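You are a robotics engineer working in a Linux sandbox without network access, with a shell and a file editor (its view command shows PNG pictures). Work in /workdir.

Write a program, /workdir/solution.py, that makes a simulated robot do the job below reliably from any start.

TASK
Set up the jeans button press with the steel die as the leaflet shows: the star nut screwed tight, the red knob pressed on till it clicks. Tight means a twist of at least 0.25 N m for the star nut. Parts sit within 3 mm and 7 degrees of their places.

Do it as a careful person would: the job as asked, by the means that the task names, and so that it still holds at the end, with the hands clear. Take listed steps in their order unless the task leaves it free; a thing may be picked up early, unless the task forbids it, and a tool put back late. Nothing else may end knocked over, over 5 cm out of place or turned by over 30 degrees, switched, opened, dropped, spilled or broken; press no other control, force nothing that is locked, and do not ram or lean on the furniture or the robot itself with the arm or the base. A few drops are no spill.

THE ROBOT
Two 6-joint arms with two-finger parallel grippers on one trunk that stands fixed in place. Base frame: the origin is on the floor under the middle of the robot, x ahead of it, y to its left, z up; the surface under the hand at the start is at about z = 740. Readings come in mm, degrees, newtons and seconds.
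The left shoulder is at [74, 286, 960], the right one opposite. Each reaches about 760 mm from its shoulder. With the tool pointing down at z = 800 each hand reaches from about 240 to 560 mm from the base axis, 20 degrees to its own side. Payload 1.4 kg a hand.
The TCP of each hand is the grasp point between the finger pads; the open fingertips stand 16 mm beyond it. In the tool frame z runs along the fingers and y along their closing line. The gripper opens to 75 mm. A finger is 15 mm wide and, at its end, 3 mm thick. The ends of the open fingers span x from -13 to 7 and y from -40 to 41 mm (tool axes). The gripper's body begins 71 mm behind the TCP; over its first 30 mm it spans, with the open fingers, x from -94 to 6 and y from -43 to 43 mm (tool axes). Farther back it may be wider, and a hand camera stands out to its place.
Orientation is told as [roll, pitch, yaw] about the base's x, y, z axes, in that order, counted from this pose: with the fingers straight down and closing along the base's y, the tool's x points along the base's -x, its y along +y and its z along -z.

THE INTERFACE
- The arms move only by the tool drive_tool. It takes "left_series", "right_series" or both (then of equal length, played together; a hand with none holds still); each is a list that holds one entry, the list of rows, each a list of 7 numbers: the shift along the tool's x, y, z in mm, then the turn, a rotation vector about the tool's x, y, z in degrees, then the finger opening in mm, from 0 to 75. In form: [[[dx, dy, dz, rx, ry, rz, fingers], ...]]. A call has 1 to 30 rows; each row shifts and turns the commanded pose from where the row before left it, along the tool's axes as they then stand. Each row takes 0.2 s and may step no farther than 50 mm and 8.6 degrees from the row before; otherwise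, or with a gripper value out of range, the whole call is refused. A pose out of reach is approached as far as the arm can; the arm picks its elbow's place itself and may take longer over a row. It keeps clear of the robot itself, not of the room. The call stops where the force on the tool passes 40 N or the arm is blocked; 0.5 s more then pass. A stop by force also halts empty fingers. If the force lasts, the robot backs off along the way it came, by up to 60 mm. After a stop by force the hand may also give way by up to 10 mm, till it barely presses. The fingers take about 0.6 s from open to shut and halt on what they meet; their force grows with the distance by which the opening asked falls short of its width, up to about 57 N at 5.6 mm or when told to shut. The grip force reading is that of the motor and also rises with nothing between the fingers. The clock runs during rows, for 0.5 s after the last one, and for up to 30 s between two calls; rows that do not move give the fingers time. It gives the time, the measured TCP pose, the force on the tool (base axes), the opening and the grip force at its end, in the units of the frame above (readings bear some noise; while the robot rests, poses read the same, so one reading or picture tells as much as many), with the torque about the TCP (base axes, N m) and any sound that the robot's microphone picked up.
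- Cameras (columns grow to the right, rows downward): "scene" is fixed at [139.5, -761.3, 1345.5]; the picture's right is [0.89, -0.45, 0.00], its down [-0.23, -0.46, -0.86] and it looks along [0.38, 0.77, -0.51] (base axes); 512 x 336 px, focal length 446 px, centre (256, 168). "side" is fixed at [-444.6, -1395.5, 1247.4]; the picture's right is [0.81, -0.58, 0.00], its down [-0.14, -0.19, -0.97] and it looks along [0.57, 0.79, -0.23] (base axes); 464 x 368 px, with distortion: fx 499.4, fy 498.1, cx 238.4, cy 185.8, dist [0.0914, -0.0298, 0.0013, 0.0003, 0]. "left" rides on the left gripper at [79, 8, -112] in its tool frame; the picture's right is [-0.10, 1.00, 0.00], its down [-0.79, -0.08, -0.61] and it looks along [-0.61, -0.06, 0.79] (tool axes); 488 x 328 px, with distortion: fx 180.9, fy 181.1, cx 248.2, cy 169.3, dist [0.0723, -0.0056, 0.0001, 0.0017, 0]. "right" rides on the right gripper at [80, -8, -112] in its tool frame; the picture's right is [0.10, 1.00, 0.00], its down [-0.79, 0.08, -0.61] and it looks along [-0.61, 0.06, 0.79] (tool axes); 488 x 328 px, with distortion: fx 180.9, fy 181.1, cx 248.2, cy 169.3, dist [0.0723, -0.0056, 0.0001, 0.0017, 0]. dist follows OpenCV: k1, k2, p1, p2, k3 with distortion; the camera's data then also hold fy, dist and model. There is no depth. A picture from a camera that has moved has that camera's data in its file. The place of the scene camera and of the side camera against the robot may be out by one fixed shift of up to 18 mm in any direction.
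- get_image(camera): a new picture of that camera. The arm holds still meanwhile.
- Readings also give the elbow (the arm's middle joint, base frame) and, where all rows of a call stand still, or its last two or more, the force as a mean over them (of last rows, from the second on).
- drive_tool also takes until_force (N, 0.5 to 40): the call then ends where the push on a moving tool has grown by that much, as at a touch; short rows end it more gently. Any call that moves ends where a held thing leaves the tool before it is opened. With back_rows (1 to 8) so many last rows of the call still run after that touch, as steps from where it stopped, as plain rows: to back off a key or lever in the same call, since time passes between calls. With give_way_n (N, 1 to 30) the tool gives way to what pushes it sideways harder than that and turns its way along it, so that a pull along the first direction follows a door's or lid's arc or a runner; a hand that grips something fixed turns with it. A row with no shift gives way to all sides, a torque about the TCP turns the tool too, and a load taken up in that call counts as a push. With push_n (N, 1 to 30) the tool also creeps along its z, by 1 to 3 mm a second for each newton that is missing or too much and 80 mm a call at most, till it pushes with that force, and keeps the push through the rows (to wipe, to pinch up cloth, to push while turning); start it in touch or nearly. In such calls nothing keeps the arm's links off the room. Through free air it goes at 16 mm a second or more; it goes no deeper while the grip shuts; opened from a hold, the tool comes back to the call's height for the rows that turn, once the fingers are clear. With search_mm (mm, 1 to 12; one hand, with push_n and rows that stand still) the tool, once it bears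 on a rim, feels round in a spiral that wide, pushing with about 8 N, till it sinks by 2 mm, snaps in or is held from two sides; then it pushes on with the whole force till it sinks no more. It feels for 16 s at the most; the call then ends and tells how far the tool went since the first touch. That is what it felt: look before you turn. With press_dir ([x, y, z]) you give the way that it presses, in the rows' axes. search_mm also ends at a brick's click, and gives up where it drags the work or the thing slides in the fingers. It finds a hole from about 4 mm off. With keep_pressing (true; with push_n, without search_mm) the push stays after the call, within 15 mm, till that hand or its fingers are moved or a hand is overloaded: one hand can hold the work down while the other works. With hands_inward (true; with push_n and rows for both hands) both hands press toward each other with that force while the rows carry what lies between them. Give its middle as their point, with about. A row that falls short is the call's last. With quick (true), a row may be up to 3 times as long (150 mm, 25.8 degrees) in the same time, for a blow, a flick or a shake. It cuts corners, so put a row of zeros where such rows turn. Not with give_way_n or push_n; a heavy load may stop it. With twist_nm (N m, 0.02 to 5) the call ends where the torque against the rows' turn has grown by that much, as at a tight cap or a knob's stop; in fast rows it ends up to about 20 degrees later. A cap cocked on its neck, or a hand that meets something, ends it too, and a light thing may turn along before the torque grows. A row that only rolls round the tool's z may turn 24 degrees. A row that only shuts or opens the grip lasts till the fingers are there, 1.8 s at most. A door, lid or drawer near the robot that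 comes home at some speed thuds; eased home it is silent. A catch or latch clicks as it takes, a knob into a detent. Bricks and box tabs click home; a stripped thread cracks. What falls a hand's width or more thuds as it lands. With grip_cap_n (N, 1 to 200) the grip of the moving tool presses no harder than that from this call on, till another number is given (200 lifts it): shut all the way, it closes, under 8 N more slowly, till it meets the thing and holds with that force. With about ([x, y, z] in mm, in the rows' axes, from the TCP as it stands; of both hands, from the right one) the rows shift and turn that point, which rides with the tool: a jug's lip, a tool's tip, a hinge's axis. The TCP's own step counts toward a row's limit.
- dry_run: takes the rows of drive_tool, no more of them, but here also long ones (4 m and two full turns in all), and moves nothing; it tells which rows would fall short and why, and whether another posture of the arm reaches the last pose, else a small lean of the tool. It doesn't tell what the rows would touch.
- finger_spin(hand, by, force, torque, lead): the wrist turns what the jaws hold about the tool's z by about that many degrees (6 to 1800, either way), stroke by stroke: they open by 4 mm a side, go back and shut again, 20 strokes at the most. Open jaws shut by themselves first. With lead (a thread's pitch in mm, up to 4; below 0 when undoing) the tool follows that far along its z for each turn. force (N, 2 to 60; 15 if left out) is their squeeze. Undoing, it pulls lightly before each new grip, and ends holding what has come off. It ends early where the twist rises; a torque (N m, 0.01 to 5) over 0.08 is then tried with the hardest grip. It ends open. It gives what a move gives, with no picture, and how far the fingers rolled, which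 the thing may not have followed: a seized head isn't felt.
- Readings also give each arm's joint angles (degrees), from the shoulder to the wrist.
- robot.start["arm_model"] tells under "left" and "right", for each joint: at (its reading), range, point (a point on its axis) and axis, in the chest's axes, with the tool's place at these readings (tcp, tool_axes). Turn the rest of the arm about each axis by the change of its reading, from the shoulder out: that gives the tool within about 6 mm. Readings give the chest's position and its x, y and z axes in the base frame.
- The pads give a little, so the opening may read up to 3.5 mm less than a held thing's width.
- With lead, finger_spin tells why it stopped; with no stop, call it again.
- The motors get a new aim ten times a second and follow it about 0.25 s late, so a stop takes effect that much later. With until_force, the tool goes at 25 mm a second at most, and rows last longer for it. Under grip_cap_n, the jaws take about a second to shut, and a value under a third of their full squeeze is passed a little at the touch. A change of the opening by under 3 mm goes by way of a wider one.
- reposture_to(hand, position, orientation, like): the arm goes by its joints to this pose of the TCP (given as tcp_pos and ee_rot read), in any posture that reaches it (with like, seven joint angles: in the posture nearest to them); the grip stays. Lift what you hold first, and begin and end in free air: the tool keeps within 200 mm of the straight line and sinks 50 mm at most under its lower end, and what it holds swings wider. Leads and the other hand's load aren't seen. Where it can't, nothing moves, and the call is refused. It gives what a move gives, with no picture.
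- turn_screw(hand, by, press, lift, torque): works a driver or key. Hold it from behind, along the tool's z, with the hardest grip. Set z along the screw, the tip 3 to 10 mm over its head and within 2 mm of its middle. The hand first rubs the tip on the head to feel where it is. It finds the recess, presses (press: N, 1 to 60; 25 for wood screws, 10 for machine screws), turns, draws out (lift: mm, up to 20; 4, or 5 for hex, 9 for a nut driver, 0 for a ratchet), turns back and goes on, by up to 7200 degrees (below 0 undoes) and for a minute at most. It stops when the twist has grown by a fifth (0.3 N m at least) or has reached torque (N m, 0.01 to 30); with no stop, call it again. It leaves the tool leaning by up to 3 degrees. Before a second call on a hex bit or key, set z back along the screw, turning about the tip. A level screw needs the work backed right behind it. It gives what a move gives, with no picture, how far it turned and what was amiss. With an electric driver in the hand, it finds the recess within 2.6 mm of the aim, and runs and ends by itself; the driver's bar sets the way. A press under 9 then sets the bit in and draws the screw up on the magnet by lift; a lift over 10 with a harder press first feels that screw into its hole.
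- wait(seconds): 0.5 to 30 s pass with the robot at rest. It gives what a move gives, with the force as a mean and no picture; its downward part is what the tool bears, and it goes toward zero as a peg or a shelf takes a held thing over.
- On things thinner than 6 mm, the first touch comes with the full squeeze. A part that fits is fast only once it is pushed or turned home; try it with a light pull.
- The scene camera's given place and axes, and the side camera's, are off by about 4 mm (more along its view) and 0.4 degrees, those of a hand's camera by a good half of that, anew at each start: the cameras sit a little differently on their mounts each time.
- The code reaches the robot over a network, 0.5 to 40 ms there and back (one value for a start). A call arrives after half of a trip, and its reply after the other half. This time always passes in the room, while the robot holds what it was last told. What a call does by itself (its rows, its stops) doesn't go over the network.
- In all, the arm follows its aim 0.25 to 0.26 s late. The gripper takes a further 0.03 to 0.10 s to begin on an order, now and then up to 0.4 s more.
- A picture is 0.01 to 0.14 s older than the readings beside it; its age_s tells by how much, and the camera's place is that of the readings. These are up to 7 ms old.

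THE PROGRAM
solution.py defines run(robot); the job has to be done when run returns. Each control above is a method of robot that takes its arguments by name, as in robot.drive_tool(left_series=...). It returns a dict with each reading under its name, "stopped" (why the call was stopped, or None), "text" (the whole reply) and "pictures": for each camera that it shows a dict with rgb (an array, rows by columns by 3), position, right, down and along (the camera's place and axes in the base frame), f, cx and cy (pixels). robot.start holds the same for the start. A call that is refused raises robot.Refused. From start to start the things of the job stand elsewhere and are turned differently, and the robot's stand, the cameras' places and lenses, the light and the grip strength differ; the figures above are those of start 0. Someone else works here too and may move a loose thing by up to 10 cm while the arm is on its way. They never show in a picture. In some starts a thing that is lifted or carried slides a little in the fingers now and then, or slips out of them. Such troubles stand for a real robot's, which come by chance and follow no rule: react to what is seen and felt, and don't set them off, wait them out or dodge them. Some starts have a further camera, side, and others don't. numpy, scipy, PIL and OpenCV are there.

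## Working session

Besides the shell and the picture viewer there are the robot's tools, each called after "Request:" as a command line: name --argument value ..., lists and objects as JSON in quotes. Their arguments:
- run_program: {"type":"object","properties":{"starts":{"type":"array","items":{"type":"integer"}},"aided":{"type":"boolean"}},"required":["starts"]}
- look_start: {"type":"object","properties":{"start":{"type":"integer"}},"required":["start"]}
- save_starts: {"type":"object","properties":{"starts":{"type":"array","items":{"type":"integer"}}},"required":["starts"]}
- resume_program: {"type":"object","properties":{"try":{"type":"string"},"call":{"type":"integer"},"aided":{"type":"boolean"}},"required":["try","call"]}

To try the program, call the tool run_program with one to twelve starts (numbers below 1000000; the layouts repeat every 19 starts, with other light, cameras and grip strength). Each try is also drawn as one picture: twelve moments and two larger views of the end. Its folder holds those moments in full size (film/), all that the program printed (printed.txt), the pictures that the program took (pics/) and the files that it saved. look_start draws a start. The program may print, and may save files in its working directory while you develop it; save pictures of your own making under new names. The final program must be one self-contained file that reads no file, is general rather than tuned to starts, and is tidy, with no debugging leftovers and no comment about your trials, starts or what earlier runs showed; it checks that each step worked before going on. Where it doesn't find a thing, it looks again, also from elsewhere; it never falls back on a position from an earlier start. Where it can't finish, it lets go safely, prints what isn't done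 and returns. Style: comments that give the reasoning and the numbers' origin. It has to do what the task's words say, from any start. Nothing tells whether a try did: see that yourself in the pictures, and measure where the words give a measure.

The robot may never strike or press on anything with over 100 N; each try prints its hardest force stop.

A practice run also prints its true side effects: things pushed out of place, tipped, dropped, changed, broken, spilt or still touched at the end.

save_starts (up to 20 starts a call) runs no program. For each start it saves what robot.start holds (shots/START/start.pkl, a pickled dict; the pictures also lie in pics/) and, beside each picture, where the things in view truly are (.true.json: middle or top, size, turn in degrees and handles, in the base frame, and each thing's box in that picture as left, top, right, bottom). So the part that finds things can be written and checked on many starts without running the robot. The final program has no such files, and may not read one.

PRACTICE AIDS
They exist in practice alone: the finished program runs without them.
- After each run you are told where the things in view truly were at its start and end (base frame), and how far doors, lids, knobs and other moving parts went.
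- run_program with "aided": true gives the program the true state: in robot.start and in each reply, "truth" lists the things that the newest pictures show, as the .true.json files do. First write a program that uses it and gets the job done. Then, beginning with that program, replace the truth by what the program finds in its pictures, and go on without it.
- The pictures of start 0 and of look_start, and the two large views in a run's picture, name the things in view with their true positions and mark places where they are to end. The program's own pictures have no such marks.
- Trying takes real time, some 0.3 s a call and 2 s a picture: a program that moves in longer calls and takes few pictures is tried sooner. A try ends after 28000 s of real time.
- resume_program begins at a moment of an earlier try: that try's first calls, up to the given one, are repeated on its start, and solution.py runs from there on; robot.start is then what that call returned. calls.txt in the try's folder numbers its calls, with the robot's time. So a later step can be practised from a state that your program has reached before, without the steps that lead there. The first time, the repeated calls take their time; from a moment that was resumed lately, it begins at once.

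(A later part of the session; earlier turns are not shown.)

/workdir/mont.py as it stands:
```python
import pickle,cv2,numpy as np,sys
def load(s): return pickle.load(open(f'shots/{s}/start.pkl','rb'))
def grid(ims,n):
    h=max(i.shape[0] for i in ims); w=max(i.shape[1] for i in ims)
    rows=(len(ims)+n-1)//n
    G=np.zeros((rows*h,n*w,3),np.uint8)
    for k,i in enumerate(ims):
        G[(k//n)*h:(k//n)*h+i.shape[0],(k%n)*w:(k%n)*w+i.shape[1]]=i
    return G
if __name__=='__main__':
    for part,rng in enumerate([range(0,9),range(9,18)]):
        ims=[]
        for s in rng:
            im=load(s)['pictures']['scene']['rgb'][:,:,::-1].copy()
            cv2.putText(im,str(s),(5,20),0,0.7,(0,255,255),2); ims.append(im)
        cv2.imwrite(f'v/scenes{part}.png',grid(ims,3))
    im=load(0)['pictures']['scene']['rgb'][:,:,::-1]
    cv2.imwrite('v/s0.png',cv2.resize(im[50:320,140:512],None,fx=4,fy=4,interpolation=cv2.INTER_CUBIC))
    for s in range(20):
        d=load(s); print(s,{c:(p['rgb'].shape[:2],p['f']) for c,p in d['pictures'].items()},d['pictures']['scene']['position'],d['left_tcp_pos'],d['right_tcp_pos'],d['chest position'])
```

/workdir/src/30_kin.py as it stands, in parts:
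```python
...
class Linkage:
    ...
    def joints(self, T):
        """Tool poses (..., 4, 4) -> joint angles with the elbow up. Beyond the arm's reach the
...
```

```bash
cd /workdir; cat src/45_arm.py src/50_world.py; cat lib.py src/dev_common.py t1.py
```

```text
# ----------------------------------------------------------------------------------------------
# One arm: its readings, its errors and its body.
# ----------------------------------------------------------------------------------------------
# The joints act as springs (N m per radian), from the force readings while pressing on the table.
JOINT_STIFFNESS = np.array([80.0, 80.0, 80.0, 10.0, 10.0, 10.0])
# True against read joint angles, from a bundle adjustment of hand-camera pictures: mean and spread
# of the offsets (degrees), flex (degrees per N m of weight) and play to either side (degrees).
OFFSET_MEAN = np.array([0.0, 0.0, 0.15, -0.2, 0.0, 0.0])
OFFSET_SPREAD = np.array([0.4, 0.6, 0.6, 3.0, 2.0, 3.5])
FLEX = np.array([0.0, 0.07, 0.0, 0.35, 0.27, 0.0])
PLAY = np.array([0.1, 0.0, 0.0, 0.16, 0.12, 0.0])

# One finger, triangulated from its camera at several openings: (x, y outward from the pad, z) in
# the tool's axes. It is a wedge with a straight edge on the camera's side and a web behind.
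FINGER_SECTIONS = np.array([[[6.5, 0, 15], [6.5, 2.4, 15], [-3.5, 2, 15], [-3.5, 0, 15]],
                            [[6.5, 1, -13], [6.5, 7.6, -13], [-29, 6, -13], [-29, 1, -13]],
                            [[6.5, 3, -56], [6.5, 25, -56], [-70, 25, -56], [-70, 3, -56]]])
# The finger's edges that its own camera sees against the table, and how many points to try on each.
FINGER_EDGES = [([6.34, 2.9, 13], [6.27, 7.57, -13], 10), ([6.27, 7.57, -13], [6.41, 23.13, -50.5], 16),
                ([-49.4, 2.16, -35], [-8.1, -0.5, 10], 16), ([7, 0.8, 12.6], [7, 1.6, 12.6], 2)]
FINGER_PLANES = [ConvexHull(FINGER_SECTIONS[i:i + 2].reshape(-1, 3)).equations for i in (0, 1)]
PALM = Shape(DARK).box(102, 100, -100, -56, -43.5).lathe([(33, -200), (33, -100)], -44).done()
TIP_SPHERES = 24        # the first rows of Arm.hand_spheres lie on the last 20 mm of the fingers


class Arm:
    def __init__(self, belief, name, start):
        self.belief, self.name = belief, name
        self.side = 1 if name == "left" else -1
        self.linkage = Linkage(start["arm_model"][name], np.array(start["chest position"], float), self.side)
        self.offsets, self.footing, self.passing = belief.add(6), belief.add(6), belief.add(6)
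        self.held = None
        self.swivel_play = 0.0
        self.q = self.linkage.joints(self._told(start))
        self.read(start)
        self.aim, self.jaws = self.q.copy(), 75.0        # what the joints and fingers were last told
        belief.reset(self.offsets, np.diag(OFFSET_SPREAD ** 2), OFFSET_MEAN)
        belief.reset(self.footing, spread([4, 4, 4], [0.3, 0.6, 0.4]), [0, -1, -2, 0, -0.85 * DEG, 0])
        belief.reset(self.passing, self.PASSING)
        # The fingertips are only millimetres off although the wrist is degrees off: at the start's
        # posture the offsets turn the hand about its TCP.
        self.pivot = self.linkage.jacobian(self.q, self._told(start)[:3, 3])[:3] * DEG
        # The mount is the one the robot tells, give or take 1.3 mm, and 3.5 mm along its view.
        told = inverse(self._told(start)) @ Picture(name, start["pictures"][name]).told
        self.mount = pose([79.5, 7.8 * self.side, -112.0], told[:3, :3])
        self.told_shift = self._told(start)[:3, :3] @ (told - self.mount)[:3, 3]
        axes = both(self.mount[:3, :3])
        self.camera = Frame(belief, self.mount, axes @ spread([1.3, 1.3, 3.5], 0.2) @ axes.T, self)

    PASSING = spread(0.6, 0.13)     # what the error model leaves unexplained at a posture

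    def _told(self, readings):
        turn = Rotation.from_euler("xyz", readings[self.name + "_ee_rot"], degrees=True).as_matrix()
        return pose(readings[self.name + "_tcp_pos"], turn @ FINGERS_DOWN)

    def read(self, readings):
        self.opening = float(readings[self.name + "_opening"])
        self.force = np.array(readings[self.name + "_force"], float)
        self.torque = np.array(readings[self.name + "_ft_torque"], float)
        self._moved_to(self.linkage.joints(self._told(readings)))

    def read_picture(self, picture):
        """The camera's told place is a finer reading of the joints than the TCP's."""
        self._moved_to(self.linkage.joints(shifted(picture.told, -self.told_shift) @ inverse(self.mount)))

    def _moved_to(self, q):
        step, self.q = q - self.q, q
        # No weight loads the swivel, so its play trails behind each move.
        self.swivel_play = float(np.clip(self.swivel_play - step[0], -PLAY[0], PLAY[0]))
        self.belief.fade(self.passing, math.exp(-math.sqrt(norm(step) / 25)), self.PASSING)

    def _joint_errors(self, q):
        T, points, axes = self.linkage.forward(q)
        # Rough masses (kg) of the upper arm, forearm, wrist and hand, and the joints that bear them.
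        centres = [(points[..., i, :] + points[..., i + 1, :]) / 2 for i in (1, 2, 3)]
        centres.append(T[..., :3, 3] + T[..., :3, :3] @ np.array([-44, 0, -110.0]))
        load = sum(9.81e-3 * mass * dots(cross(centre[..., None, :] - points, -EZ), axes) * (np.arange(6) <= last)
                   for centre, mass, last in zip(centres, (1.2, 0.85, 0.46, 1.0), (1, 2, 3, 5)))
        return self.belief.x[self.offsets] + FLEX * load + PLAY * np.tanh(load / 0.1)

    def _footing(self):
        x = self.belief.x
        R = rot(x[self.footing][3:])
        return pose(self.linkage.foot - R @ self.linkage.foot + x[self.footing][:3] - self.pivot @ x[self.offsets], R)

    def _true(self):
        q = self.q + self._joint_errors(self.q)
        q[0] += self.swivel_play
        return q, twisted(self._footing() @ self.linkage.forward(q)[0], self.belief.x[self.passing])

    @property
    def pose(self):
        """Where the tool truly is."""
        return self._true()[1]

    def locate(self):
        q, T = self._true()
        J = np.zeros((6, len(self.belief.x)))
        J[:, self.offsets] = self.linkage.jacobian(q, apply(inverse(self._footing()), T[:3, 3])) * DEG
        J[:3, self.offsets] -= self.pivot
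        J[:, self.footing] = carried(T[:3, 3] - self.linkage.foot)
        J[:, self.passing] = np.eye(6)
        return T, J

    def joints_for(self, T):
        """The joint readings at which the tool truly has the poses T (..., 4, 4)."""
        q = self.linkage.joints(inverse(self._footing()) @ T)
        return q - self._joint_errors(q)

    def pose_at(self, q):
        return self._footing() @ self.linkage.forward(q + self._joint_errors(q))[0]

    def hand_spheres(self, opening):
        """(x, y, z, radius) rows that cover the hand, in the tool's axes."""
        tip, knee, root = FINGER_SECTIONS
        sections = [tip + share * (knee - tip) for share in (0, 0.33, 0.67)]
        sections += [knee + share * (root - knee) for share in (0, 0.25, 0.5, 0.75, 1)]
        finger = [[*p, 1] for section in sections for p in section]
        finger += [[*(section[1] + section[2]) / 2, 1] for section in sections[3:]]
        finger += [[x, 17, -63, 8] for x in (0, -22, -44, -66, -88)] + [[-88, 0, -63, 8]]
        rows = [[x, s * (y + opening / 2), z, r] for x, y, z, r in finger for s in (1, -1)]
        rows += [[x, y, -80, 21] for x in (-13, -44, -76) for y in (-27, 0, 27)]
        rows += [[-80, 0, -108, 20], [-44, 0, -115, 36], [-44, 0, -145, 36], [-44, 0, -175, 38]]
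        rows += [[x, 6 * self.side, -122, 8] for x in (5, 25, 45, 62)] + [[86.5, 8 * self.side, -121, 17]]
        return np.array(rows, float)

    def link_spheres(self, q):
        """Centres (..., 10, 3) and radii that cover the arm behind the hand."""
        _, p, axes = self.linkage.forward(q + self.belief.x[self.offsets])
        shoulder, elbow, knuckle, wrist = (p[..., i, :] for i in (1, 2, 3, 4))
        centres = [wrist + 50 * self.side * axes[..., 4, :]]
        centres += [knuckle + share * (elbow - knuckle) for share in (0, 0.2, 0.4, 0.6, 0.8, 1)]
        centres += [elbow + share * (shoulder - elbow) for share in (0.3, 0.6, 0.9)]
        return apply(self._footing(), np.stack(centres, -2)), np.array([42, 48, 42, 45, 52, 60, 60, 45, 45, 55.0])

    def spheres(self, q, opening=None):
        """Centres and radii for the hand and the arm at the joint readings q (..., 6)."""
        T, hand = self.pose_at(q), self.hand_spheres(self.opening if opening is None else opening)
        links, radii = self.link_spheres(q)
        centres = hand[:, :3] @ np.swapaxes(T[..., :3, :3], -1, -2) + T[..., None, :3, 3]
        return np.concatenate([centres, links], -2), np.r_[hand[:, 3], radii]


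class Screen:
    """An arm as it stood when a picture was taken, for what it hides there."""

    def __init__(self, arm, own_camera):
        self.into_tool, self.opening = inverse(arm.pose), arm.opening
        self.centres, self.radii = arm.link_spheres(arm.q)
        self.margin = 0.6 if own_camera else 1.5

    def hides(self, points, eye):
        sight = eye - points
        share = (dots(self.centres - points[:, None], sight[:, None]) / dots(sight, sight)[:, None]).clip(0, 1)
        miss = np.linalg.norm(points[:, None] + share[..., None] * sight[:, None] - self.centres, axis=2)
        points, eye = apply(self.into_tool, points), apply(self.into_tool, eye)
        hidden = (miss < self.radii).any(1) | PALM.hides(points, eye, self.margin)
        for side in (1, -1):
            start, end = (p * [1, side, 1] - EY * self.opening / 2 for p in (points, eye))
            for planes in FINGER_PLANES:
                outside = start @ planes[:, :3].T + planes[:, 3] - self.margin
                rate = (end - start) @ planes[:, :3].T
                t = -outside / np.where(np.abs(rate) < 1e-9, 1e-9, rate)
                hidden |= np.where(rate < 0, t, 0).max(1).clip(0) < np.where(rate >= 0, t, 1).min(1).clip(None, 1)
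        return hidden


# ----------------------------------------------------------------------------------------------
# Following the things from picture to picture.
# ----------------------------------------------------------------------------------------------
# The order in which things are fitted: the surest first, as each narrows the search for the next.
FIT_ORDER = ["base", "head", "block", "riser", "knob", "nut", "ring", "spring", "ram", "die"]


def fit_outline(picture, start, prior, points, normals, paints):
    """Move an outline (own axes) from the pose `start` (camera axes), known up to the twist
    covariance `prior`, onto the picture's edges. Gives the pose, the information matrix and
    gradient that the edges hold about it, and the share of the outline that lies on edges."""
    def traced(twist):
        T = twisted(start, twist)
        P, N = apply(T, points), normals @ T[:3, :3].T
        pixels, outward, scale = picture.trace(P, N)
        pixels = pixels.clip(0, picture.size - 1)
        return T, pixels, outward, np.c_[N, cross(P - T[:3, 3], N)] * scale[:, None]

    def likeliest(H, g):
        return prior @ np.linalg.solve(np.eye(6) + H @ prior, g)

    twist = np.zeros(6)
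    _, _, outward, J = traced(twist)
    doubt = math.sqrt(2 * dots(J @ prior, J).mean())
    if doubt > 1.0:
        # Too unsure to take the nearest edge: try whole shifts first, and with them several
        # amounts of the one other motion that bends the outline most.
        shift = np.linalg.lstsq(outward, J, rcond=None)[0]
        rest = J - outward @ shift
        root = np.linalg.cholesky(prior + 1e-12 * np.eye(6))
        _, sizes, ways = np.linalg.svd(rest @ root, full_matrices=False)
        steps = min(4, int(1.5 * sizes[0] / math.sqrt(len(J))))
        span, thin, trials = int(min(3.5 * doubt + 1, FRAME - 1)), max(1, len(J) // 70), []
        for amount in np.linspace(-2.7, 2.7, 2 * steps + 1) if steps else [0.0]:
            bent = root @ ways[0] * amount
            bent[:3] -= np.linalg.lstsq(shift[:, :3], shift @ bent, rcond=None)[0]
            _, pixels, normal, _ = traced(bent)
            offsets = np.arange(-span, span + 1) / doubt
            scores = (picture.shift_scores(pixels[::thin], normal[::thin], paints[::thin], span)
                      * np.exp(-0.02 * (offsets ** 2 + offsets[:, None] ** 2 + amount ** 2)))
            row, column = np.unravel_index(scores.argmax(), scores.shape)
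            trials.append((scores.max(), J @ bent + outward @ [column - span, row - span]))
        twist = likeliest(J.T @ J / 4, J.T @ max(trials, key=lambda trial: trial[0])[1] / 4)
    rounds = [(5, 2.0)] * 2 * (doubt > 5) + [(3, 1.2), (3, 0.8), (2, 0.5), (2, 0.5)]
    for span, width in rounds:
        T, pixels, outward, J = traced(twist)
        offsets, strengths = picture.edges(pixels, outward, paints, span)
        best = (strengths * np.exp(-offsets ** 2 / (8 * width ** 2))).argmax(1)[:, None]
        offset, strength = (np.take_along_axis(a, best, 1)[:, 0] for a in (offsets, strengths))
        support = strength ** 2 / (strength ** 2 + np.where(paints == STEEL, 0.025, 0.04) ** 2)
        support /= 1 + (offset / width) ** 4
        # An edge is good to 0.6 px (steel: 1 px), and points under 2 px apart tell nothing new.
        crowd = np.exp(-dots(pixels - pixels[:, None], pixels - pixels[:, None]) / 2).sum(1)
        weight = support / crowd / np.where(paints == STEEL, 1.0, 0.6) ** 2
        # Blur, shade and the lens shift or swell a whole outline by about 0.15 px; no number of
        # points makes up for that.
        full = np.c_[J, outward, np.ones(len(J))]
        H, g = full.T @ (full * weight[:, None]), full.T @ (weight * offset)
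        shared = np.linalg.solve(H[6:, 6:] + np.eye(3) / 0.15 ** 2, H[6:, :6]).T
        H, g = H[:6, :6] - shared @ H[6:, :6], g[:6] - shared @ g[6:]
        twist = likeliest(H, g + H @ twist)
    return T, H, g, float(support.mean())


class World:
    def __init__(self, start):
        self.belief = Belief()
        self.arms = {name: Arm(self.belief, name, start) for name in ("left", "right")}
        self.cameras = {name: arm.camera for name, arm in self.arms.items()}
        for name in ("scene", "side"):
            if name in start["pictures"]:
                # Told within a fixed 18 mm, another 4 mm and 0.4 degrees.
                told = Picture(name, start["pictures"][name]).told
                self.cameras[name] = Frame(self.belief, told, spread(11, 0.45))
        self.things = {}
        self.clutter = np.zeros((0, 3))     # points on whatever else lies on the table

    def other(self, arm):
        return self.arms["right" if arm.name == "left" else "left"]

    def place(self, name, T, covariance, parent=None):
        if name not in self.things:
            self.things[name] = Thing(self.belief, name, T, covariance)
        self.things[name].put(T, covariance, parent)
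        return self.things[name]

    def stamp(self, picture):
        """Note on the picture where its camera and the arms are now."""
        picture.pose = self.cameras[picture.camera].pose
        picture.screens = [Screen(arm, name == picture.camera) for name, arm in self.arms.items()]
        return picture

    def hidden(self, picture, points, but=()):
        """Which points (in the room) do the arms or the known things hide in the picture?"""
        eye = picture.pose[:3, 3]
        hidden = np.zeros(len(points), bool)
        if len(points):
            for screen in picture.screens:
                hidden |= screen.hides(points, eye)
            sight = unit(points - eye)
            for name, thing in self.things.items():
                T = thing.pose
                off = apply(T, thing.shape.middle) - eye
                near = np.linalg.norm(off - (sight @ off)[:, None] * sight, axis=1) < thing.shape.reach
                if name not in but and near.any():
                    hidden[near] |= thing.shape.hides(apply(inverse(T), points[near]), apply(inverse(T), eye), 0.3)
        return hidden

    def outline(self, picture, name, T):
        """The visible outline (own axes) of a thing at the pose T."""
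        eye = picture.pose[:3, 3]
        points, normals, paints = SHAPES[name].outline(apply(inverse(T), eye))
        keep = picture.inside(picture.project(apply(inverse(picture.pose) @ T, points)))
        points, normals, paints = points[keep], normals[keep], paints[keep]
        placed, outward = apply(T, points), normals @ T[:3, :3].T
        sight = unit(placed - eye)
        keep = ~self.hidden(picture, placed - 2.5 * sight, but=[name])
        # In front of the black robot a black part shows no edge, and a coloured one only by brightness.
        backed = np.zeros(len(points), bool)
        for screen in picture.screens if len(points) else ():
            backed |= screen.hides(placed + outward + 300 * sight, eye)
        keep &= ~(backed & (paints == DARK) & (SHAPES[name].paint == DARK))
        return points[keep], normals[keep], np.where(backed & (paints != DARK), STEEL, paints)[keep]

    def relative(self, camera, frame):
        """A frame's pose in a camera's axes, and its twist there for each unknown."""
        (C, JC), (T, JT) = camera.locate(), frame.locate()
        return inverse(C) @ T, both(C[:3, :3].T) @ (JT - carried(T[:3, 3] - C[:3, 3]) @ JC)

    def measure(self, picture, frame, outline, least):
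        """Fit an outline and, if at least the share `least` of it is found, learn from it."""
        belief, camera = self.belief, self.cameras[picture.camera]
        start, A = self.relative(camera, frame)
        prior = A @ belief.P @ A.T
        found, H, g, share = fit_outline(picture, start, prior, *outline)
        surprise = twist_between(start, found)
        if surprise @ np.linalg.solve(prior + spread(0.15, 0.05), surprise) > 40:
            return 0.0
        if share >= least:
            before = belief.x.copy()
            for _ in range(3 if norm(surprise[:3]) > 3 else 1):
                now, A = self.relative(camera, frame)
                gain = belief.P @ A.T @ np.linalg.inv(np.eye(6) + H @ A @ belief.P @ A.T)
                belief.x = before + gain @ (g + H @ (twist_between(now, found) + A @ (belief.x - before)))
            P = belief.P - gain @ H @ A @ belief.P
            belief.P = (P + P.T) / 2
            self.stamp(picture)
        return share

    def measure_mount(self, picture):
        """Find how a hand's camera sits on its mount from the outline of the open fingers."""
        arm = self.arms[picture.camera]
        points, tangents = [], []
        for side in (1, -1):
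            for a, b, count in FINGER_EDGES:
                a, b = ((np.array(p) + EY * arm.opening / 2) * [1, side, 1] for p in (a, b))
                points += list(a + (b - a) * np.linspace(0.1, 0.9, count)[:, None])
                tangents += [(b - a) * side] * count
        points = np.array(points)
        normals = unit(cross(np.array(tangents), points - arm.mount[:3, 3]))
        return self.measure(picture, arm, (points, normals, np.full(len(points), DARK)), 0.5)

    def digest(self, picture, names=FIT_ORDER):
        """Learn from every known thing in view. Gives, for each that should show, the share of
        its outline that was found."""
        self.stamp(picture)
        shares = {}
        for name in sorted((n for n in names if n in self.things), key=lambda n: self.things[n].parent is not None):
            thing = self.things[name]
            outline = self.outline(picture, name, thing.pose)
            size = thing.shape.reach * picture.focal[0] / norm(thing.middle - picture.pose[:3, 3])
            if len(outline[0]) >= 15 and size > 6:
                shares[name] = self.measure(picture, thing, outline, least_share(name))
        return shares

    def clearance(self, centres, radii, but=()):
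        """Distance from spheres (..., n, 3) to the table, the things and the clutter, up to 40 mm."""
        flat, radii = centres.reshape(-1, 3), np.broadcast_to(radii, centres.shape[:-1]).ravel()
        room = np.minimum(flat[:, 2] - TABLE_Z - radii, 40.0)
        for name, thing in self.things.items():
            if name not in but:
                near = np.linalg.norm(flat - thing.middle, axis=1) < thing.shape.reach + radii + 40
                if near.any():
                    gap = thing.shape.distance(apply(inverse(thing.pose), flat[near])) - radii[near]
                    room[near] = np.minimum(room[near], gap)
        if len(self.clutter):
            room = np.minimum(room, cKDTree(self.clutter).query(flat, distance_upper_bound=100)[0] - radii)
        return room.reshape(centres.shape[:-1])

    def arm_clearance(self, arm, centres, radii, other_q=None):
        """Least distance from one arm's spheres (..., n, 3) to the other arm."""
        other = self.other(arm)
        theirs, their_radii = other.spheres(other.q if other_q is None else other_q)
        theirs = theirs.reshape(-1, 3)
        their_radii = np.resize(their_radii, len(theirs))
        flat = centres.reshape(-1, *centres.shape[-2:])
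        gaps = [(cdist(c, theirs) - their_radii - radii[:, None]).min() for c in flat]
        return np.reshape(gaps, centres.shape[:-2])


def least_share(name):
    """How much of an outline must be found for a thing to count as seen. The sides of polished
    steel mirror the table and often do not show at all."""
    return 0.3 if SHAPES[name].paint == STEEL else 0.4


import os; os.environ['OMP_NUM_THREADS']='1'; os.environ['OPENBLAS_NUM_THREADS']='1'
import pickle,glob,sys,time
for f in sorted(glob.glob('/workdir/src/[0-9]*.py')): exec(compile(open(f).read(),f,'exec'))
from mont import grid
np.set_printoptions(precision=2,suppress=True,linewidth=200)
exec(open('/workdir/src/dev_common.py').read())
TN={'die':'steel die','ring':'guide ring','riser':'square riser','head':'press head','nut':'star nut','spring':'return spring','ram':'ram','knob':'palm knob','block':'die block'}
def true_pose(n,t):
    R=rot(EZ*(t['yaw']+90)*DEG)@rot(EY*t['tilt']*DEG)
    return pose(np.array(t['centre'])-R@[0,0,t['size'][2]/2],R) if t['tilt'] else upright(t['centre'][:2]+[t['foot_top_z'][0]],t['yaw']+90)
def overlay(w,pic,z=2):
    im=cv2.resize(pic.rgb[:,:,::-1],None,fx=z,fy=z,interpolation=cv2.INTER_CUBIC)
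    for n,t in w.things.items():
        P=w.outline(pic,n,t.pose)[0]
        for u in pic.project(apply(inverse(pic.pose)@t.pose,P)): cv2.circle(im,tuple(np.rint(((u+.5)*z-.5)*16).astype(int)),8,(0,255,0),-1,cv2.LINE_AA,4)
    return im
from lib import *
cal=pickle.load(open('cal2.pkl','rb')); rng=np.random.default_rng(0)
for f in sorted(glob.glob('runs/003*/log.pkl')):
    L=pickle.load(open(f,'rb')); w=World(L[0]); T={t['name']:t for t in L[0]['truth']}; t0=time.time()
    tp={n:true_pose(n,T[m]) for n,m in TN.items() if not T[m]['tilt']}; tp['base']=cal[f][0]['base']
    for n in tp: w.place(n,twisted(tp[n],rng.normal(size=6)*[2,2,0,0,0,.02]),spread([3,3,.05],[.02,.02,2]))
    print(f,[round(w.measure_mount(Picture(h,L[0]['pictures'][h])),2) for h in w.arms],{k:round(v,1) for k,v in w.digest(Picture('scene',L[0]['pictures']['scene'])).items()})
    S={};J=[]
    for l in L:
        if 'left_tcp_pos' in l:
            for a in w.arms.values(): a.read(l)
        for h in w.arms:
            if h in l['pictures']:
                p=Picture(h,l['pictures'][h]); w.arms[h].read_picture(p); A=w.arms[h].pose
                for k,v in w.digest(p).items(): S.setdefault(k,[]).append(v)
                J.append(norm(w.arms[h].pose[:3,3]-A[:3,3]))
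    print('  ',np.array(J).round(1)[[0,1,2,3,4,5,6,7,8,9,31,32,33,34,35,36,37]],round(time.time()-t0,1)); print('  ',' '.join(f"{k}{np.percentile(v,[10,50])}{(w.things[k].pose-tp[k])[:2,3].round(1)}" for k,v in S.items()))
```

View /workdir/start0/pics/000_scene.png

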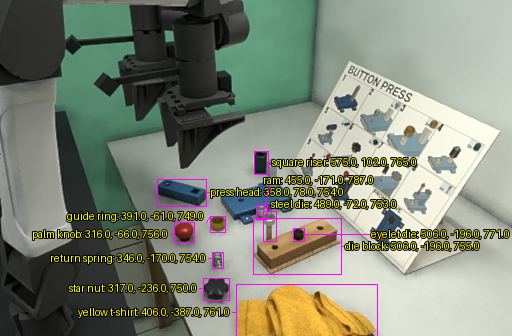

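```bash
cd /workdir; cat src/e4.py; cat src/e3.py; cat pv.py mont.py tr.py; ls runs; ls runs/003_start0/pics | head -70; python3 - <<'E'
import pickle
L=pickle.load(open('runs/003_start0/log.pkl','rb'))
for t in L[0]['truth']: print(t)
print(L[1]['text']); print(L[1].keys())
E
```

```text
import pickle
def run(robot):
    st=robot.start; h='left'; K=Linkage(st['arm_model'][h],np.array(st['chest position']),1); S={'last':st}; LOG=[]
    np.set_printoptions(precision=2,suppress=True,linewidth=200)
    def read(): l=S['last']; return pose(l[h+'_tcp_pos'],Rotation.from_euler('xyz',l[h+'_ee_rot'],degrees=True).as_matrix()@FINGERS_DOWN)
    S['aim']=read(); print(K.joints(read()),st[h+'_joint angles'],K.hand,K.drop,K.straight/DEG)
    def go(T,tag,o=0,still=0,step=30,**kw):
        A=S['aim']; d=twist_between(A,T); n=int(max(1,np.ceil(norm(d[:3])/step),np.ceil(norm(d[3:])/DEG/7))); rows=[]; prev=A
        for k in range(n):
            B=twisted(A,d*(k+1)/n); r=inverse(prev)@B; prev=B; rows.append([*map(float,r[:3,3]),*map(float,rotvec(r[:3,:3])/DEG),o])
        S['last']=l=robot.drive_tool(left_series=[rows+[[0]*6+[o]]*still],**kw); S['aim']=T
        if l['stopped']: print('STOP',l['stopped'])
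        LOG.append((tag,T,read(),{k:v for k,v in l.items() if k.startswith(h)}))
    go(pose([330,250,950],tool_axes(0,15)),'m')
    rng=np.random.default_rng(0)
    for mode in range(3):
      for k in range(6):
        T=pose([rng.uniform(400,480),rng.uniform(50,200),rng.uniform(850,900)],tool_axes(rng.uniform(-50,10),rng.uniform(20,35)))
        go(shifted(T,[0,0,25]),'m'); go(T,'m'); o=[]
        for i in range(7):
            e=twist_between(read(),T); o.append(norm(e[:3])); go(twisted(S['aim'],e*(1,.6,0)[mode]),f's{mode}')
        print(mode,np.array(o))
    for p,y,l in (([420,230,775],-10,20),([500,230,770],-60,30)):
        go(pose(np.array(p)+[0,0,100],tool_axes(y,l)),'m'); T=pose(p,tool_axes(y,l)); go(T,'m')
        for k in range(16):
            go(shifted(S['aim'],[0,0,-3]),'push',still=2); print(twist_between(S['aim'],read())[:3],read()[:3,3],S['last'][h+'_force'],S['last'][h+'_ft_torque'],K.joints(S['aim'])-K.joints(read()))
            if abs(S['last'][h+'_force'][2])>25: break
        for k in range(2): go(S['aim'],'hold',still=8); print(twist_between(S['aim'],read())[:3],S['last'][h+'_force'])
        go(shifted(T,[0,0,60]),'m'); print(twist_between(S['aim'],read())[:3])
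    pickle.dump((st['arm_model'][h],st['chest position'],LOG),open('log.pkl','wb'))
def run(robot):
    b=Bot(robot); st=robot.start; b.note(st,'start')
    b.go('right',[280,-330,1000],tool(0,0)); b.go('left',[280,330,1000],tool(0,0))
    b.go('left',[380,60,930],tool(-30,0))
    b.go('right',[330,-200,1080],tool(45,25))
    r=b.go('right',[380,-70,1060],tool(90,40)); print(r['text'][-300:]); b.show('right')
    for y,o in ((-90,75),(-90,0),(-45,40),(0,40),(45,40),(75,75)):
        b.go('left',[380,60,930],tool(y,0),opening=o,still=3); b.show('left'); b.pic('right'); b.pic('scene'); b.pic('side'); b.pic('left')
    r=robot.dry_run(left_series=[[[0,0,0,0,0,0,75]]]); print(r)
    r=robot.dry_run(left_series=[[[0,0,-900,0,0,0,75]]]); print(r['text'])
    b.go('right',[330,-200,1080],tool(45,25))
    b.go('left',[380,60,930],tool(-30,0))
    for o in (70,60,50,40,30,20,10,5,0,20,22,23,40,75):
        b.go('left',*b.cmd['left'],opening=o); b.show('left',o); b.pic('left')
    b.save()
import sys,glob,cv2,os
from mont import grid
# pv.py run cols scale name...
run=glob.glob(f'runs/{sys.argv[1]}*')[0]; n=int(sys.argv[2]); sc=float(sys.argv[3]); ims=[]
for a in sys.argv[4:]:
    for f in sorted(glob.glob(f'{run}/pics/{a}*.png')):
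        im=cv2.resize(cv2.imread(f),None,fx=sc,fy=sc,interpolation=cv2.INTER_CUBIC); cv2.putText(im,os.path.basename(f)[:-4],(5,16),0,0.5,(0,255,255),1); ims.append(im)
cv2.imwrite('v/a.png',grid(ims,n))
import pickle,cv2,numpy as np,sys
def load(s): return pickle.load(open(f'shots/{s}/start.pkl','rb'))
def grid(ims,n):
    h=max(i.shape[0] for i in ims); w=max(i.shape[1] for i in ims)
    rows=(len(ims)+n-1)//n
    G=np.zeros((rows*h,n*w,3),np.uint8)
    for k,i in enumerate(ims):
        G[(k//n)*h:(k//n)*h+i.shape[0],(k%n)*w:(k%n)*w+i.shape[1]]=i
    return G
if __name__=='__main__':
    for part,rng in enumerate([range(0,9),range(9,18)]):
        ims=[]
        for s in rng:
            im=load(s)['pictures']['scene']['rgb'][:,:,::-1].copy()
            cv2.putText(im,str(s),(5,20),0,0.7,(0,255,255),2); ims.append(im)
        cv2.imwrite(f'v/scenes{part}.png',grid(ims,3))
    im=load(0)['pictures']['scene']['rgb'][:,:,::-1]
    cv2.imwrite('v/s0.png',cv2.resize(im[50:320,140:512],None,fx=4,fy=4,interpolation=cv2.INTER_CUBIC))
    for s in range(20):
        d=load(s); print(s,{c:(p['rgb'].shape[:2],p['f']) for c,p in d['pictures'].items()},d['pictures']['scene']['position'],d['left_tcp_pos'],d['right_tcp_pos'],d['chest position'])
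import json,glob
def truth(s):
    T={}
    for f in glob.glob(f'shots/{s}/pics/*.true.json'):
        for t in json.load(open(f))['things']: T[t['name']]=t
    return T
if __name__=='__main__':
    for s in range(20):
        T=truth(s)
        print(s,' | '.join(f"{n.split()[-1] if n!='eyelet die' else 'eye'} {int(T[n]['centre'][0])},{int(T[n]['centre'][1])}"+(f" y{int(T[n]['yaw'])}" if n in('press head','die block') else '') for n in ['steel die','guide ring','square riser','press head','star nut','return spring','ram','palm knob','die block'] if n in T), T['steel die']['foot_top_z'])
    import collections
    S=collections.defaultdict(set)
    for s in range(20):
        for n,t in truth(s).items(): S[n].add((tuple(t.get('size',[])),t.get('tilt')))
    for n in S: print(n,S[n])
002_start0
003_start0
003_start12
003_start13
003_start14
003_start17
003_start5
004_start13
005_start0
000_left.json
000_left.png
000_right.json
000_right.png
000_scene.json
000_scene.png
000_side.json
000_side.png
005_left.json
005_left.png
007_left.json
007_left.png
009_left.json
009_left.png
012_left.json
012_left.png
014_left.json
014_left.png
017_left.json
017_left.png
019_left.json
019_left.png
022_left.json
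022_left.png
024_left.json
024_left.png
027_left.json
027_left.png
030_left.json
030_left.png
032_left.json
032_left.png
034_left.json
034_left.png
037_left.json
037_left.png
039_left.json
039_left.png
041_left.json
041_left.png
044_left.json
044_left.png
046_left.json
046_left.png
048_left.json
048_left.png
051_left.json
051_left.png
053_left.json
053_left.png
055_left.json
055_left.png
058_left.json
058_left.png
060_left.json
060_left.png
064_left.json
064_left.png
066_left.json
066_left.png
068_left.json
068_left.png
071_left.json
071_left.png
073_left.json
073_left.png
076_right.json
076_right.png
078_right.json
078_right.png
{'name': 'steel die', 'centre': [489.0, -72.0, 753.0], 'size': [22.0, 22.0, 26.0], 'yaw': -69.0, 'tilt': 0, 'foot_top_z': [740.0, 766.0]}
{'name': 'guide ring', 'centre': [391.0, -61.0, 749.0], 'size': [32.0, 32.0, 18.0], 'yaw': -36.0, 'tilt': 0, 'foot_top_z': [740.0, 758.0]}
{'name': 'square riser', 'centre': [575.0, 102.0, 765.0], 'size': [32.0, 32.0, 50.0], 'yaw': -31.0, 'tilt': 0, 'foot_top_z': [740.0, 790.0]}
{'name': 'press head', 'centre': [358.0, 78.0, 754.0], 'size': [36.0, 112.0, 28.0], 'yaw': -141.0, 'tilt': 0, 'foot_top_z': [740.0, 768.0]}
{'name': 'return spring', 'centre': [346.0, -170.0, 754.0], 'size': [18.0, 18.0, 28.0], 'yaw': -78.0, 'tilt': 0, 'foot_top_z': [740.0, 768.0]}
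{'name': 'ram', 'centre': [455.0, -171.0, 787.0], 'size': [24.0, 24.0, 86.0], 'yaw': -143.0, 'tilt': 0, 'foot_top_z': [744.0, 830.0]}
{'name': 'star nut', 'centre': [317.0, -236.0, 750.0], 'size': [45.0, 39.0, 21.0], 'yaw': -116.0, 'tilt': 0, 'foot_top_z': [740.0, 761.0]}
{'name': 'palm knob', 'centre': [316.0, -66.0, 756.0], 'size': [39.0, 39.0, 33.0], 'yaw': -134.0, 'tilt': 0, 'foot_top_z': [740.0, 773.0]}
{'name': 'eyelet die', 'centre': [506.0, -196.0, 771.0], 'size': [22.0, 22.0, 26.0], 'yaw': -84.0, 'tilt': 0, 'foot_top_z': [758.0, 784.0]}
{'name': 'die block', 'centre': [506.0, -196.0, 755.0], 'size': [64.0, 170.0, 30.0], 'yaw': -84.0, 'tilt': 0, 'foot_top_z': [740.0, 770.0]}
{'name': 'yellow t-shirt', 'centre': [406.0, -387.0, 761.0], 'corners': [[512.0, -418.0, 753.0], [344.0, -275.0, 748.0], [307.0, -350.0, 748.0], [412.0, -484.0, 777.0]], 'top_z': 800.0, 'own_corners': [[339.0, -349.0, 742.0], [456.0, -472.0, 742.0], [464.0, -439.0, 780.0], [356.0, -282.0, 741.0]], 'lies_open': 0.24, 'neck': [503.0, -406.0, 744.0]}
time_s: 1.7
left_tcp_pos: [270.7, 33.4, 1004.0]
left_ee_rot: [-0.5, -0.1, -0.2]
left_force: [-0.2, 0.0, 0.3]
left_ft_torque: [-0.01, -0.01, 0.0]
left_opening: 75.0
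left_grip_force: 0.1
left_joint angles: [46.2, 21.7, 0.0, 73.1, 84.7, 89.7, 46.0]
left_elbow: [142.5, 216.9, 1206.2]
right_tcp_pos: [280.3, -332.3, 1000.2]
right_ee_rot: [-0.5, 0.3, -0.2]
right_force: [2.3, 0.0, 1.1]
right_ft_torque: [-0.01, 0.01, -0.03]
right_opening: 75.0
right_grip_force: 0.0
right_joint angles: [-6.7, -1.0, 0.0, 101.1, 80.1, 90.5, -6.4]
right_elbow: [78.9, -301.0, 1224.4]
right joints allow a turn about the tool's z of: [130.0, -120.0]
chest position: [0.0, -0.2, 960.0]
chest axes: [[1.0, 0.0, 0.0], [0.0, 1.0, 0.0], [0.0, 0.0, 1.0]]
dict_keys(['stopped', 'text', 'time_s', 'left_tcp_pos', 'left_ee_rot', 'left_force', 'left_ft_torque', 'left_opening', 'left_grip_force', 'left_joint angles', 'left_elbow', 'right_tcp_pos', 'right_ee_rot', 'right_force', 'right_ft_torque', 'right_opening', 'right_grip_force', 'right_joint angles', 'right_elbow', "right joints allow a turn about the tool's z of", 'chest position', 'chest axes', 'truth', 'pictures', 'tag', 'cmd', 'state'])
```

```bash
cd /workdir; cat > t2.py <<'E'
from lib import *
m,c,LOG=pickle.load(open('runs/005_start0/log.pkl','rb'))
K=Linkage(m,np.array(c),1); pq=None
print(K.limits)
for i,(tag,A,T,r) in enumerate(LOG[:38]):
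    qa,q=K.joints(A),K.joints(T)
    if pq is not None: print(tag,'daim',qa-pa,'dq',q-pq,'lag',qa-q)
    pq,pa=q,qa
E
python3 t2.py
```

```text
[[-148.  173.]
 [ -88.  118.]
 [   2.  175.]
 [ -88.   88.]
 [   2.  178.]
 [-118.  118.]]
m daim [ 15.05  26.95 -11.28 -30.91 -14.96 -30.31] dq [ 14.7   25.71 -10.18 -31.19 -14.84 -30.43] lag [ 0.04  0.43 -0.5   0.03 -0.44 -0.3 ]
m daim [ 0.    2.3   2.86 -5.16  0.    0.  ] dq [-0.02  2.38  2.18 -4.91  0.08  0.06] lag [ 0.05  0.35  0.18 -0.22 -0.52 -0.37]
s0 daim [ 0.05  0.36  0.16 -0.22 -0.52 -0.37] dq [-0.05  0.37  0.11 -0.1  -0.76 -0.46] lag [ 0.16  0.34  0.23 -0.35 -0.28 -0.27]
s0 daim [ 0.1  -0.02  0.06 -0.13  0.23  0.1 ] dq [ 0.   -0.01 -0.01  0.02  0.    0.  ] lag [ 0.26  0.32  0.3  -0.49 -0.05 -0.17]
s0 daim [ 0.1  -0.01  0.07 -0.15  0.24  0.1 ] dq [ 0.11  0.18 -0.02 -0.08  0.09  0.07] lag [ 0.25  0.13  0.39 -0.56  0.1  -0.14]
s0 daim [-0.   -0.19  0.1  -0.07  0.15  0.02] dq [-0.01 -0.05 -0.01 -0.07  0.05  0.02] lag [ 0.26 -0.01  0.5  -0.56  0.19 -0.14]
s0 daim [ 0.01 -0.14  0.11  0.    0.09  0.  ] dq [ 0.21  0.    0.15 -0.1   0.45  0.  ] lag [ 0.05 -0.16  0.46 -0.45 -0.17 -0.14]
s0 daim [-0.21 -0.15 -0.04  0.1  -0.36  0.  ] dq [-0.38 -0.03  0.03 -0.01 -0.58 -0.07] lag [ 0.22 -0.28  0.39 -0.34  0.05 -0.07]
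s0 daim [ 0.17 -0.12 -0.08  0.11  0.22  0.07] dq [ 0.38 -0.06  0.26 -0.26  0.18  0.  ] lag [ 0.   -0.33  0.06  0.04  0.09 -0.  ]
m daim [-4.17 -7.13 -3.34  6.76 14.55 23.73] dq [-4.18 -7.02 -2.96  6.53 14.23 23.47] lag [ 0.01 -0.45 -0.32  0.27  0.41  0.25]
m daim [ 0.    1.85  3.5  -5.36  0.    0.  ] dq [ 0.14  1.    3.11 -4.92  0.08  0.17] lag [-0.14  0.4   0.07 -0.17  0.33  0.08]
s0 daim [-0.14  0.41  0.06 -0.17  0.33  0.08] dq [-0.17  0.48  0.26 -0.41  0.44 -0.04] lag [-0.11  0.33 -0.14  0.07  0.21  0.2 ]
s0 daim [ 0.03 -0.08 -0.2   0.24 -0.12  0.12] dq [-0.   -0.05  0.04 -0.09 -0.03  0.24] lag [-0.08  0.31 -0.37  0.4   0.12  0.08]
s0 daim [ 0.03 -0.02 -0.24  0.33 -0.09 -0.12] dq [-0.1   0.14 -0.59  0.84 -0.13 -0.15] lag [ 0.05  0.14 -0.03 -0.11  0.17  0.1 ]
s0 daim [ 0.13 -0.16  0.35 -0.51  0.04  0.02] dq [ 0.16 -0.04  0.02 -0.07  0.14  0.05] lag [ 0.02  0.02  0.3  -0.54  0.07  0.08]
s0 daim [-0.03 -0.13  0.33 -0.43 -0.1  -0.02] dq [ 0.18 -0.13  0.49 -0.86  0.07  0.04] lag [-0.2   0.02  0.14 -0.12 -0.1   0.01]
s0 daim [-0.21  0.   -0.16  0.42 -0.17 -0.07] dq [-0.3  -0.01  0.05  0.15 -0.17 -0.08] lag [-0.1   0.03 -0.07  0.15 -0.1   0.02]
s0 daim [ 0.09  0.01 -0.21  0.27  0.    0.01] dq [ 0.05  0.03  0.03 -0.06  0.03  0.04] lag [-0.06  0.   -0.31  0.49 -0.12 -0.01]
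m daim [  8.35   7.95 -20.32  16.55 -11.47 -19.21] dq [  8.1    7.8  -20.59  16.86 -11.52 -19.1 ] lag [ 0.2   0.15 -0.04  0.17 -0.07 -0.12]
m daim [ 0.    1.25  3.92 -5.17  0.    0.  ] dq [ 0.    1.17  3.69 -4.85 -0.04  0.09] lag [ 0.19  0.23  0.19 -0.15 -0.03 -0.21]
s0 daim [ 0.19  0.24  0.19 -0.15 -0.03 -0.21] dq [ 0.28  0.27  0.21 -0.29  0.1   0.04] lag [ 0.1   0.2   0.17 -0.01 -0.15 -0.46]
s0 daim [-0.09 -0.03 -0.01  0.14 -0.12 -0.25] dq [-0.16 -0.1   0.1   0.   -0.03 -0.23] lag [ 0.17  0.27  0.06  0.13 -0.24 -0.49]
s0 daim [ 0.07  0.07 -0.12  0.14 -0.09 -0.03] dq [ 0.09  0.08 -0.07  0.1  -0.03 -0.11] lag [ 0.15  0.25  0.01  0.16 -0.3  -0.41]
s0 daim [-0.02 -0.02 -0.05  0.04 -0.06  0.08] dq [ 0.13 -0.02  0.05 -0.02 -0.03 -0.06] lag [-0.01  0.25 -0.09  0.22 -0.33 -0.26]
s0 daim [-0.15 -0.   -0.09  0.05 -0.03  0.14] dq [-0.29 -0.02 -0.05  0.18 -0.02 -0.1 ] lag [ 0.13  0.27 -0.13  0.09 -0.34 -0.02]
s0 daim [ 0.14  0.02 -0.05 -0.13 -0.01  0.24] dq [ 0.21  0.03  0.11 -0.21 -0.11  0.37] lag [ 0.05  0.27 -0.29  0.18 -0.24 -0.15]
s0 daim [-0.08 -0.   -0.16  0.08  0.1  -0.13] dq [-0.01  0.14 -0.59  0.24 -0.01 -0.06] lag [-0.02  0.13  0.15  0.02 -0.13 -0.21]
m daim [-12.42 -18.96  22.5    0.36   3.06   2.76] dq [-12.23 -18.7   22.55   0.28   2.97   2.66] lag [-0.2  -0.13  0.1   0.1  -0.04 -0.12]
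m daim [ 0.    2.04  3.6  -5.64  0.    0.  ] dq [ 0.04  1.57  3.42 -5.18 -0.07 -0.03] lag [-0.25  0.34  0.28 -0.36  0.03 -0.09]
s0 daim [-0.25  0.35  0.27 -0.36  0.03 -0.09] dq [-0.3   0.21  0.48 -0.68 -0.04 -0.09] lag [-0.2   0.47  0.07 -0.03  0.11 -0.09]
s0 daim [ 0.05  0.13 -0.2   0.33  0.07  0.  ] dq [-0.04  0.14  0.06 -0.01  0.03 -0.05] lag [-0.11  0.46 -0.19  0.3   0.15 -0.03]
s0 daim [ 0.09 -0.02 -0.26  0.33  0.04  0.06] dq [ 0.01 -0.04  0.05 -0.01  0.    0.01] lag [-0.03  0.48 -0.5   0.64  0.19  0.02]
s0 daim [ 0.08  0.02 -0.31  0.34  0.04  0.05] dq [ 0.06  0.25 -0.53  0.59 -0.    0.02] lag [-0.02  0.25 -0.29  0.4   0.23  0.05]
s0 daim [ 0.02 -0.23  0.22 -0.25  0.04  0.03] dq [ 0.02 -0.03 -0.01  0.04  0.01  0.02] lag [-0.02  0.05 -0.06  0.11  0.26  0.06]
s0 daim [-0.   -0.2   0.22 -0.28  0.03  0.01] dq [ 0.06 -0.1   0.03  0.07  0.01  0.23] lag [-0.09 -0.04  0.13 -0.24  0.28 -0.17]
s0 daim [-0.07 -0.09  0.2  -0.36  0.02 -0.23] dq [-0.13 -0.03  0.43 -0.64  0.15 -0.18] lag [-0.02 -0.1  -0.1   0.04  0.15 -0.21]
m daim [ 19.22   4.37 -12.73   7.3   18.22  35.8 ] dq [ 19.18   3.64 -11.88   6.5   18.12  35.43] lag [ 0.02  0.63 -0.95  0.84  0.25  0.15]
```

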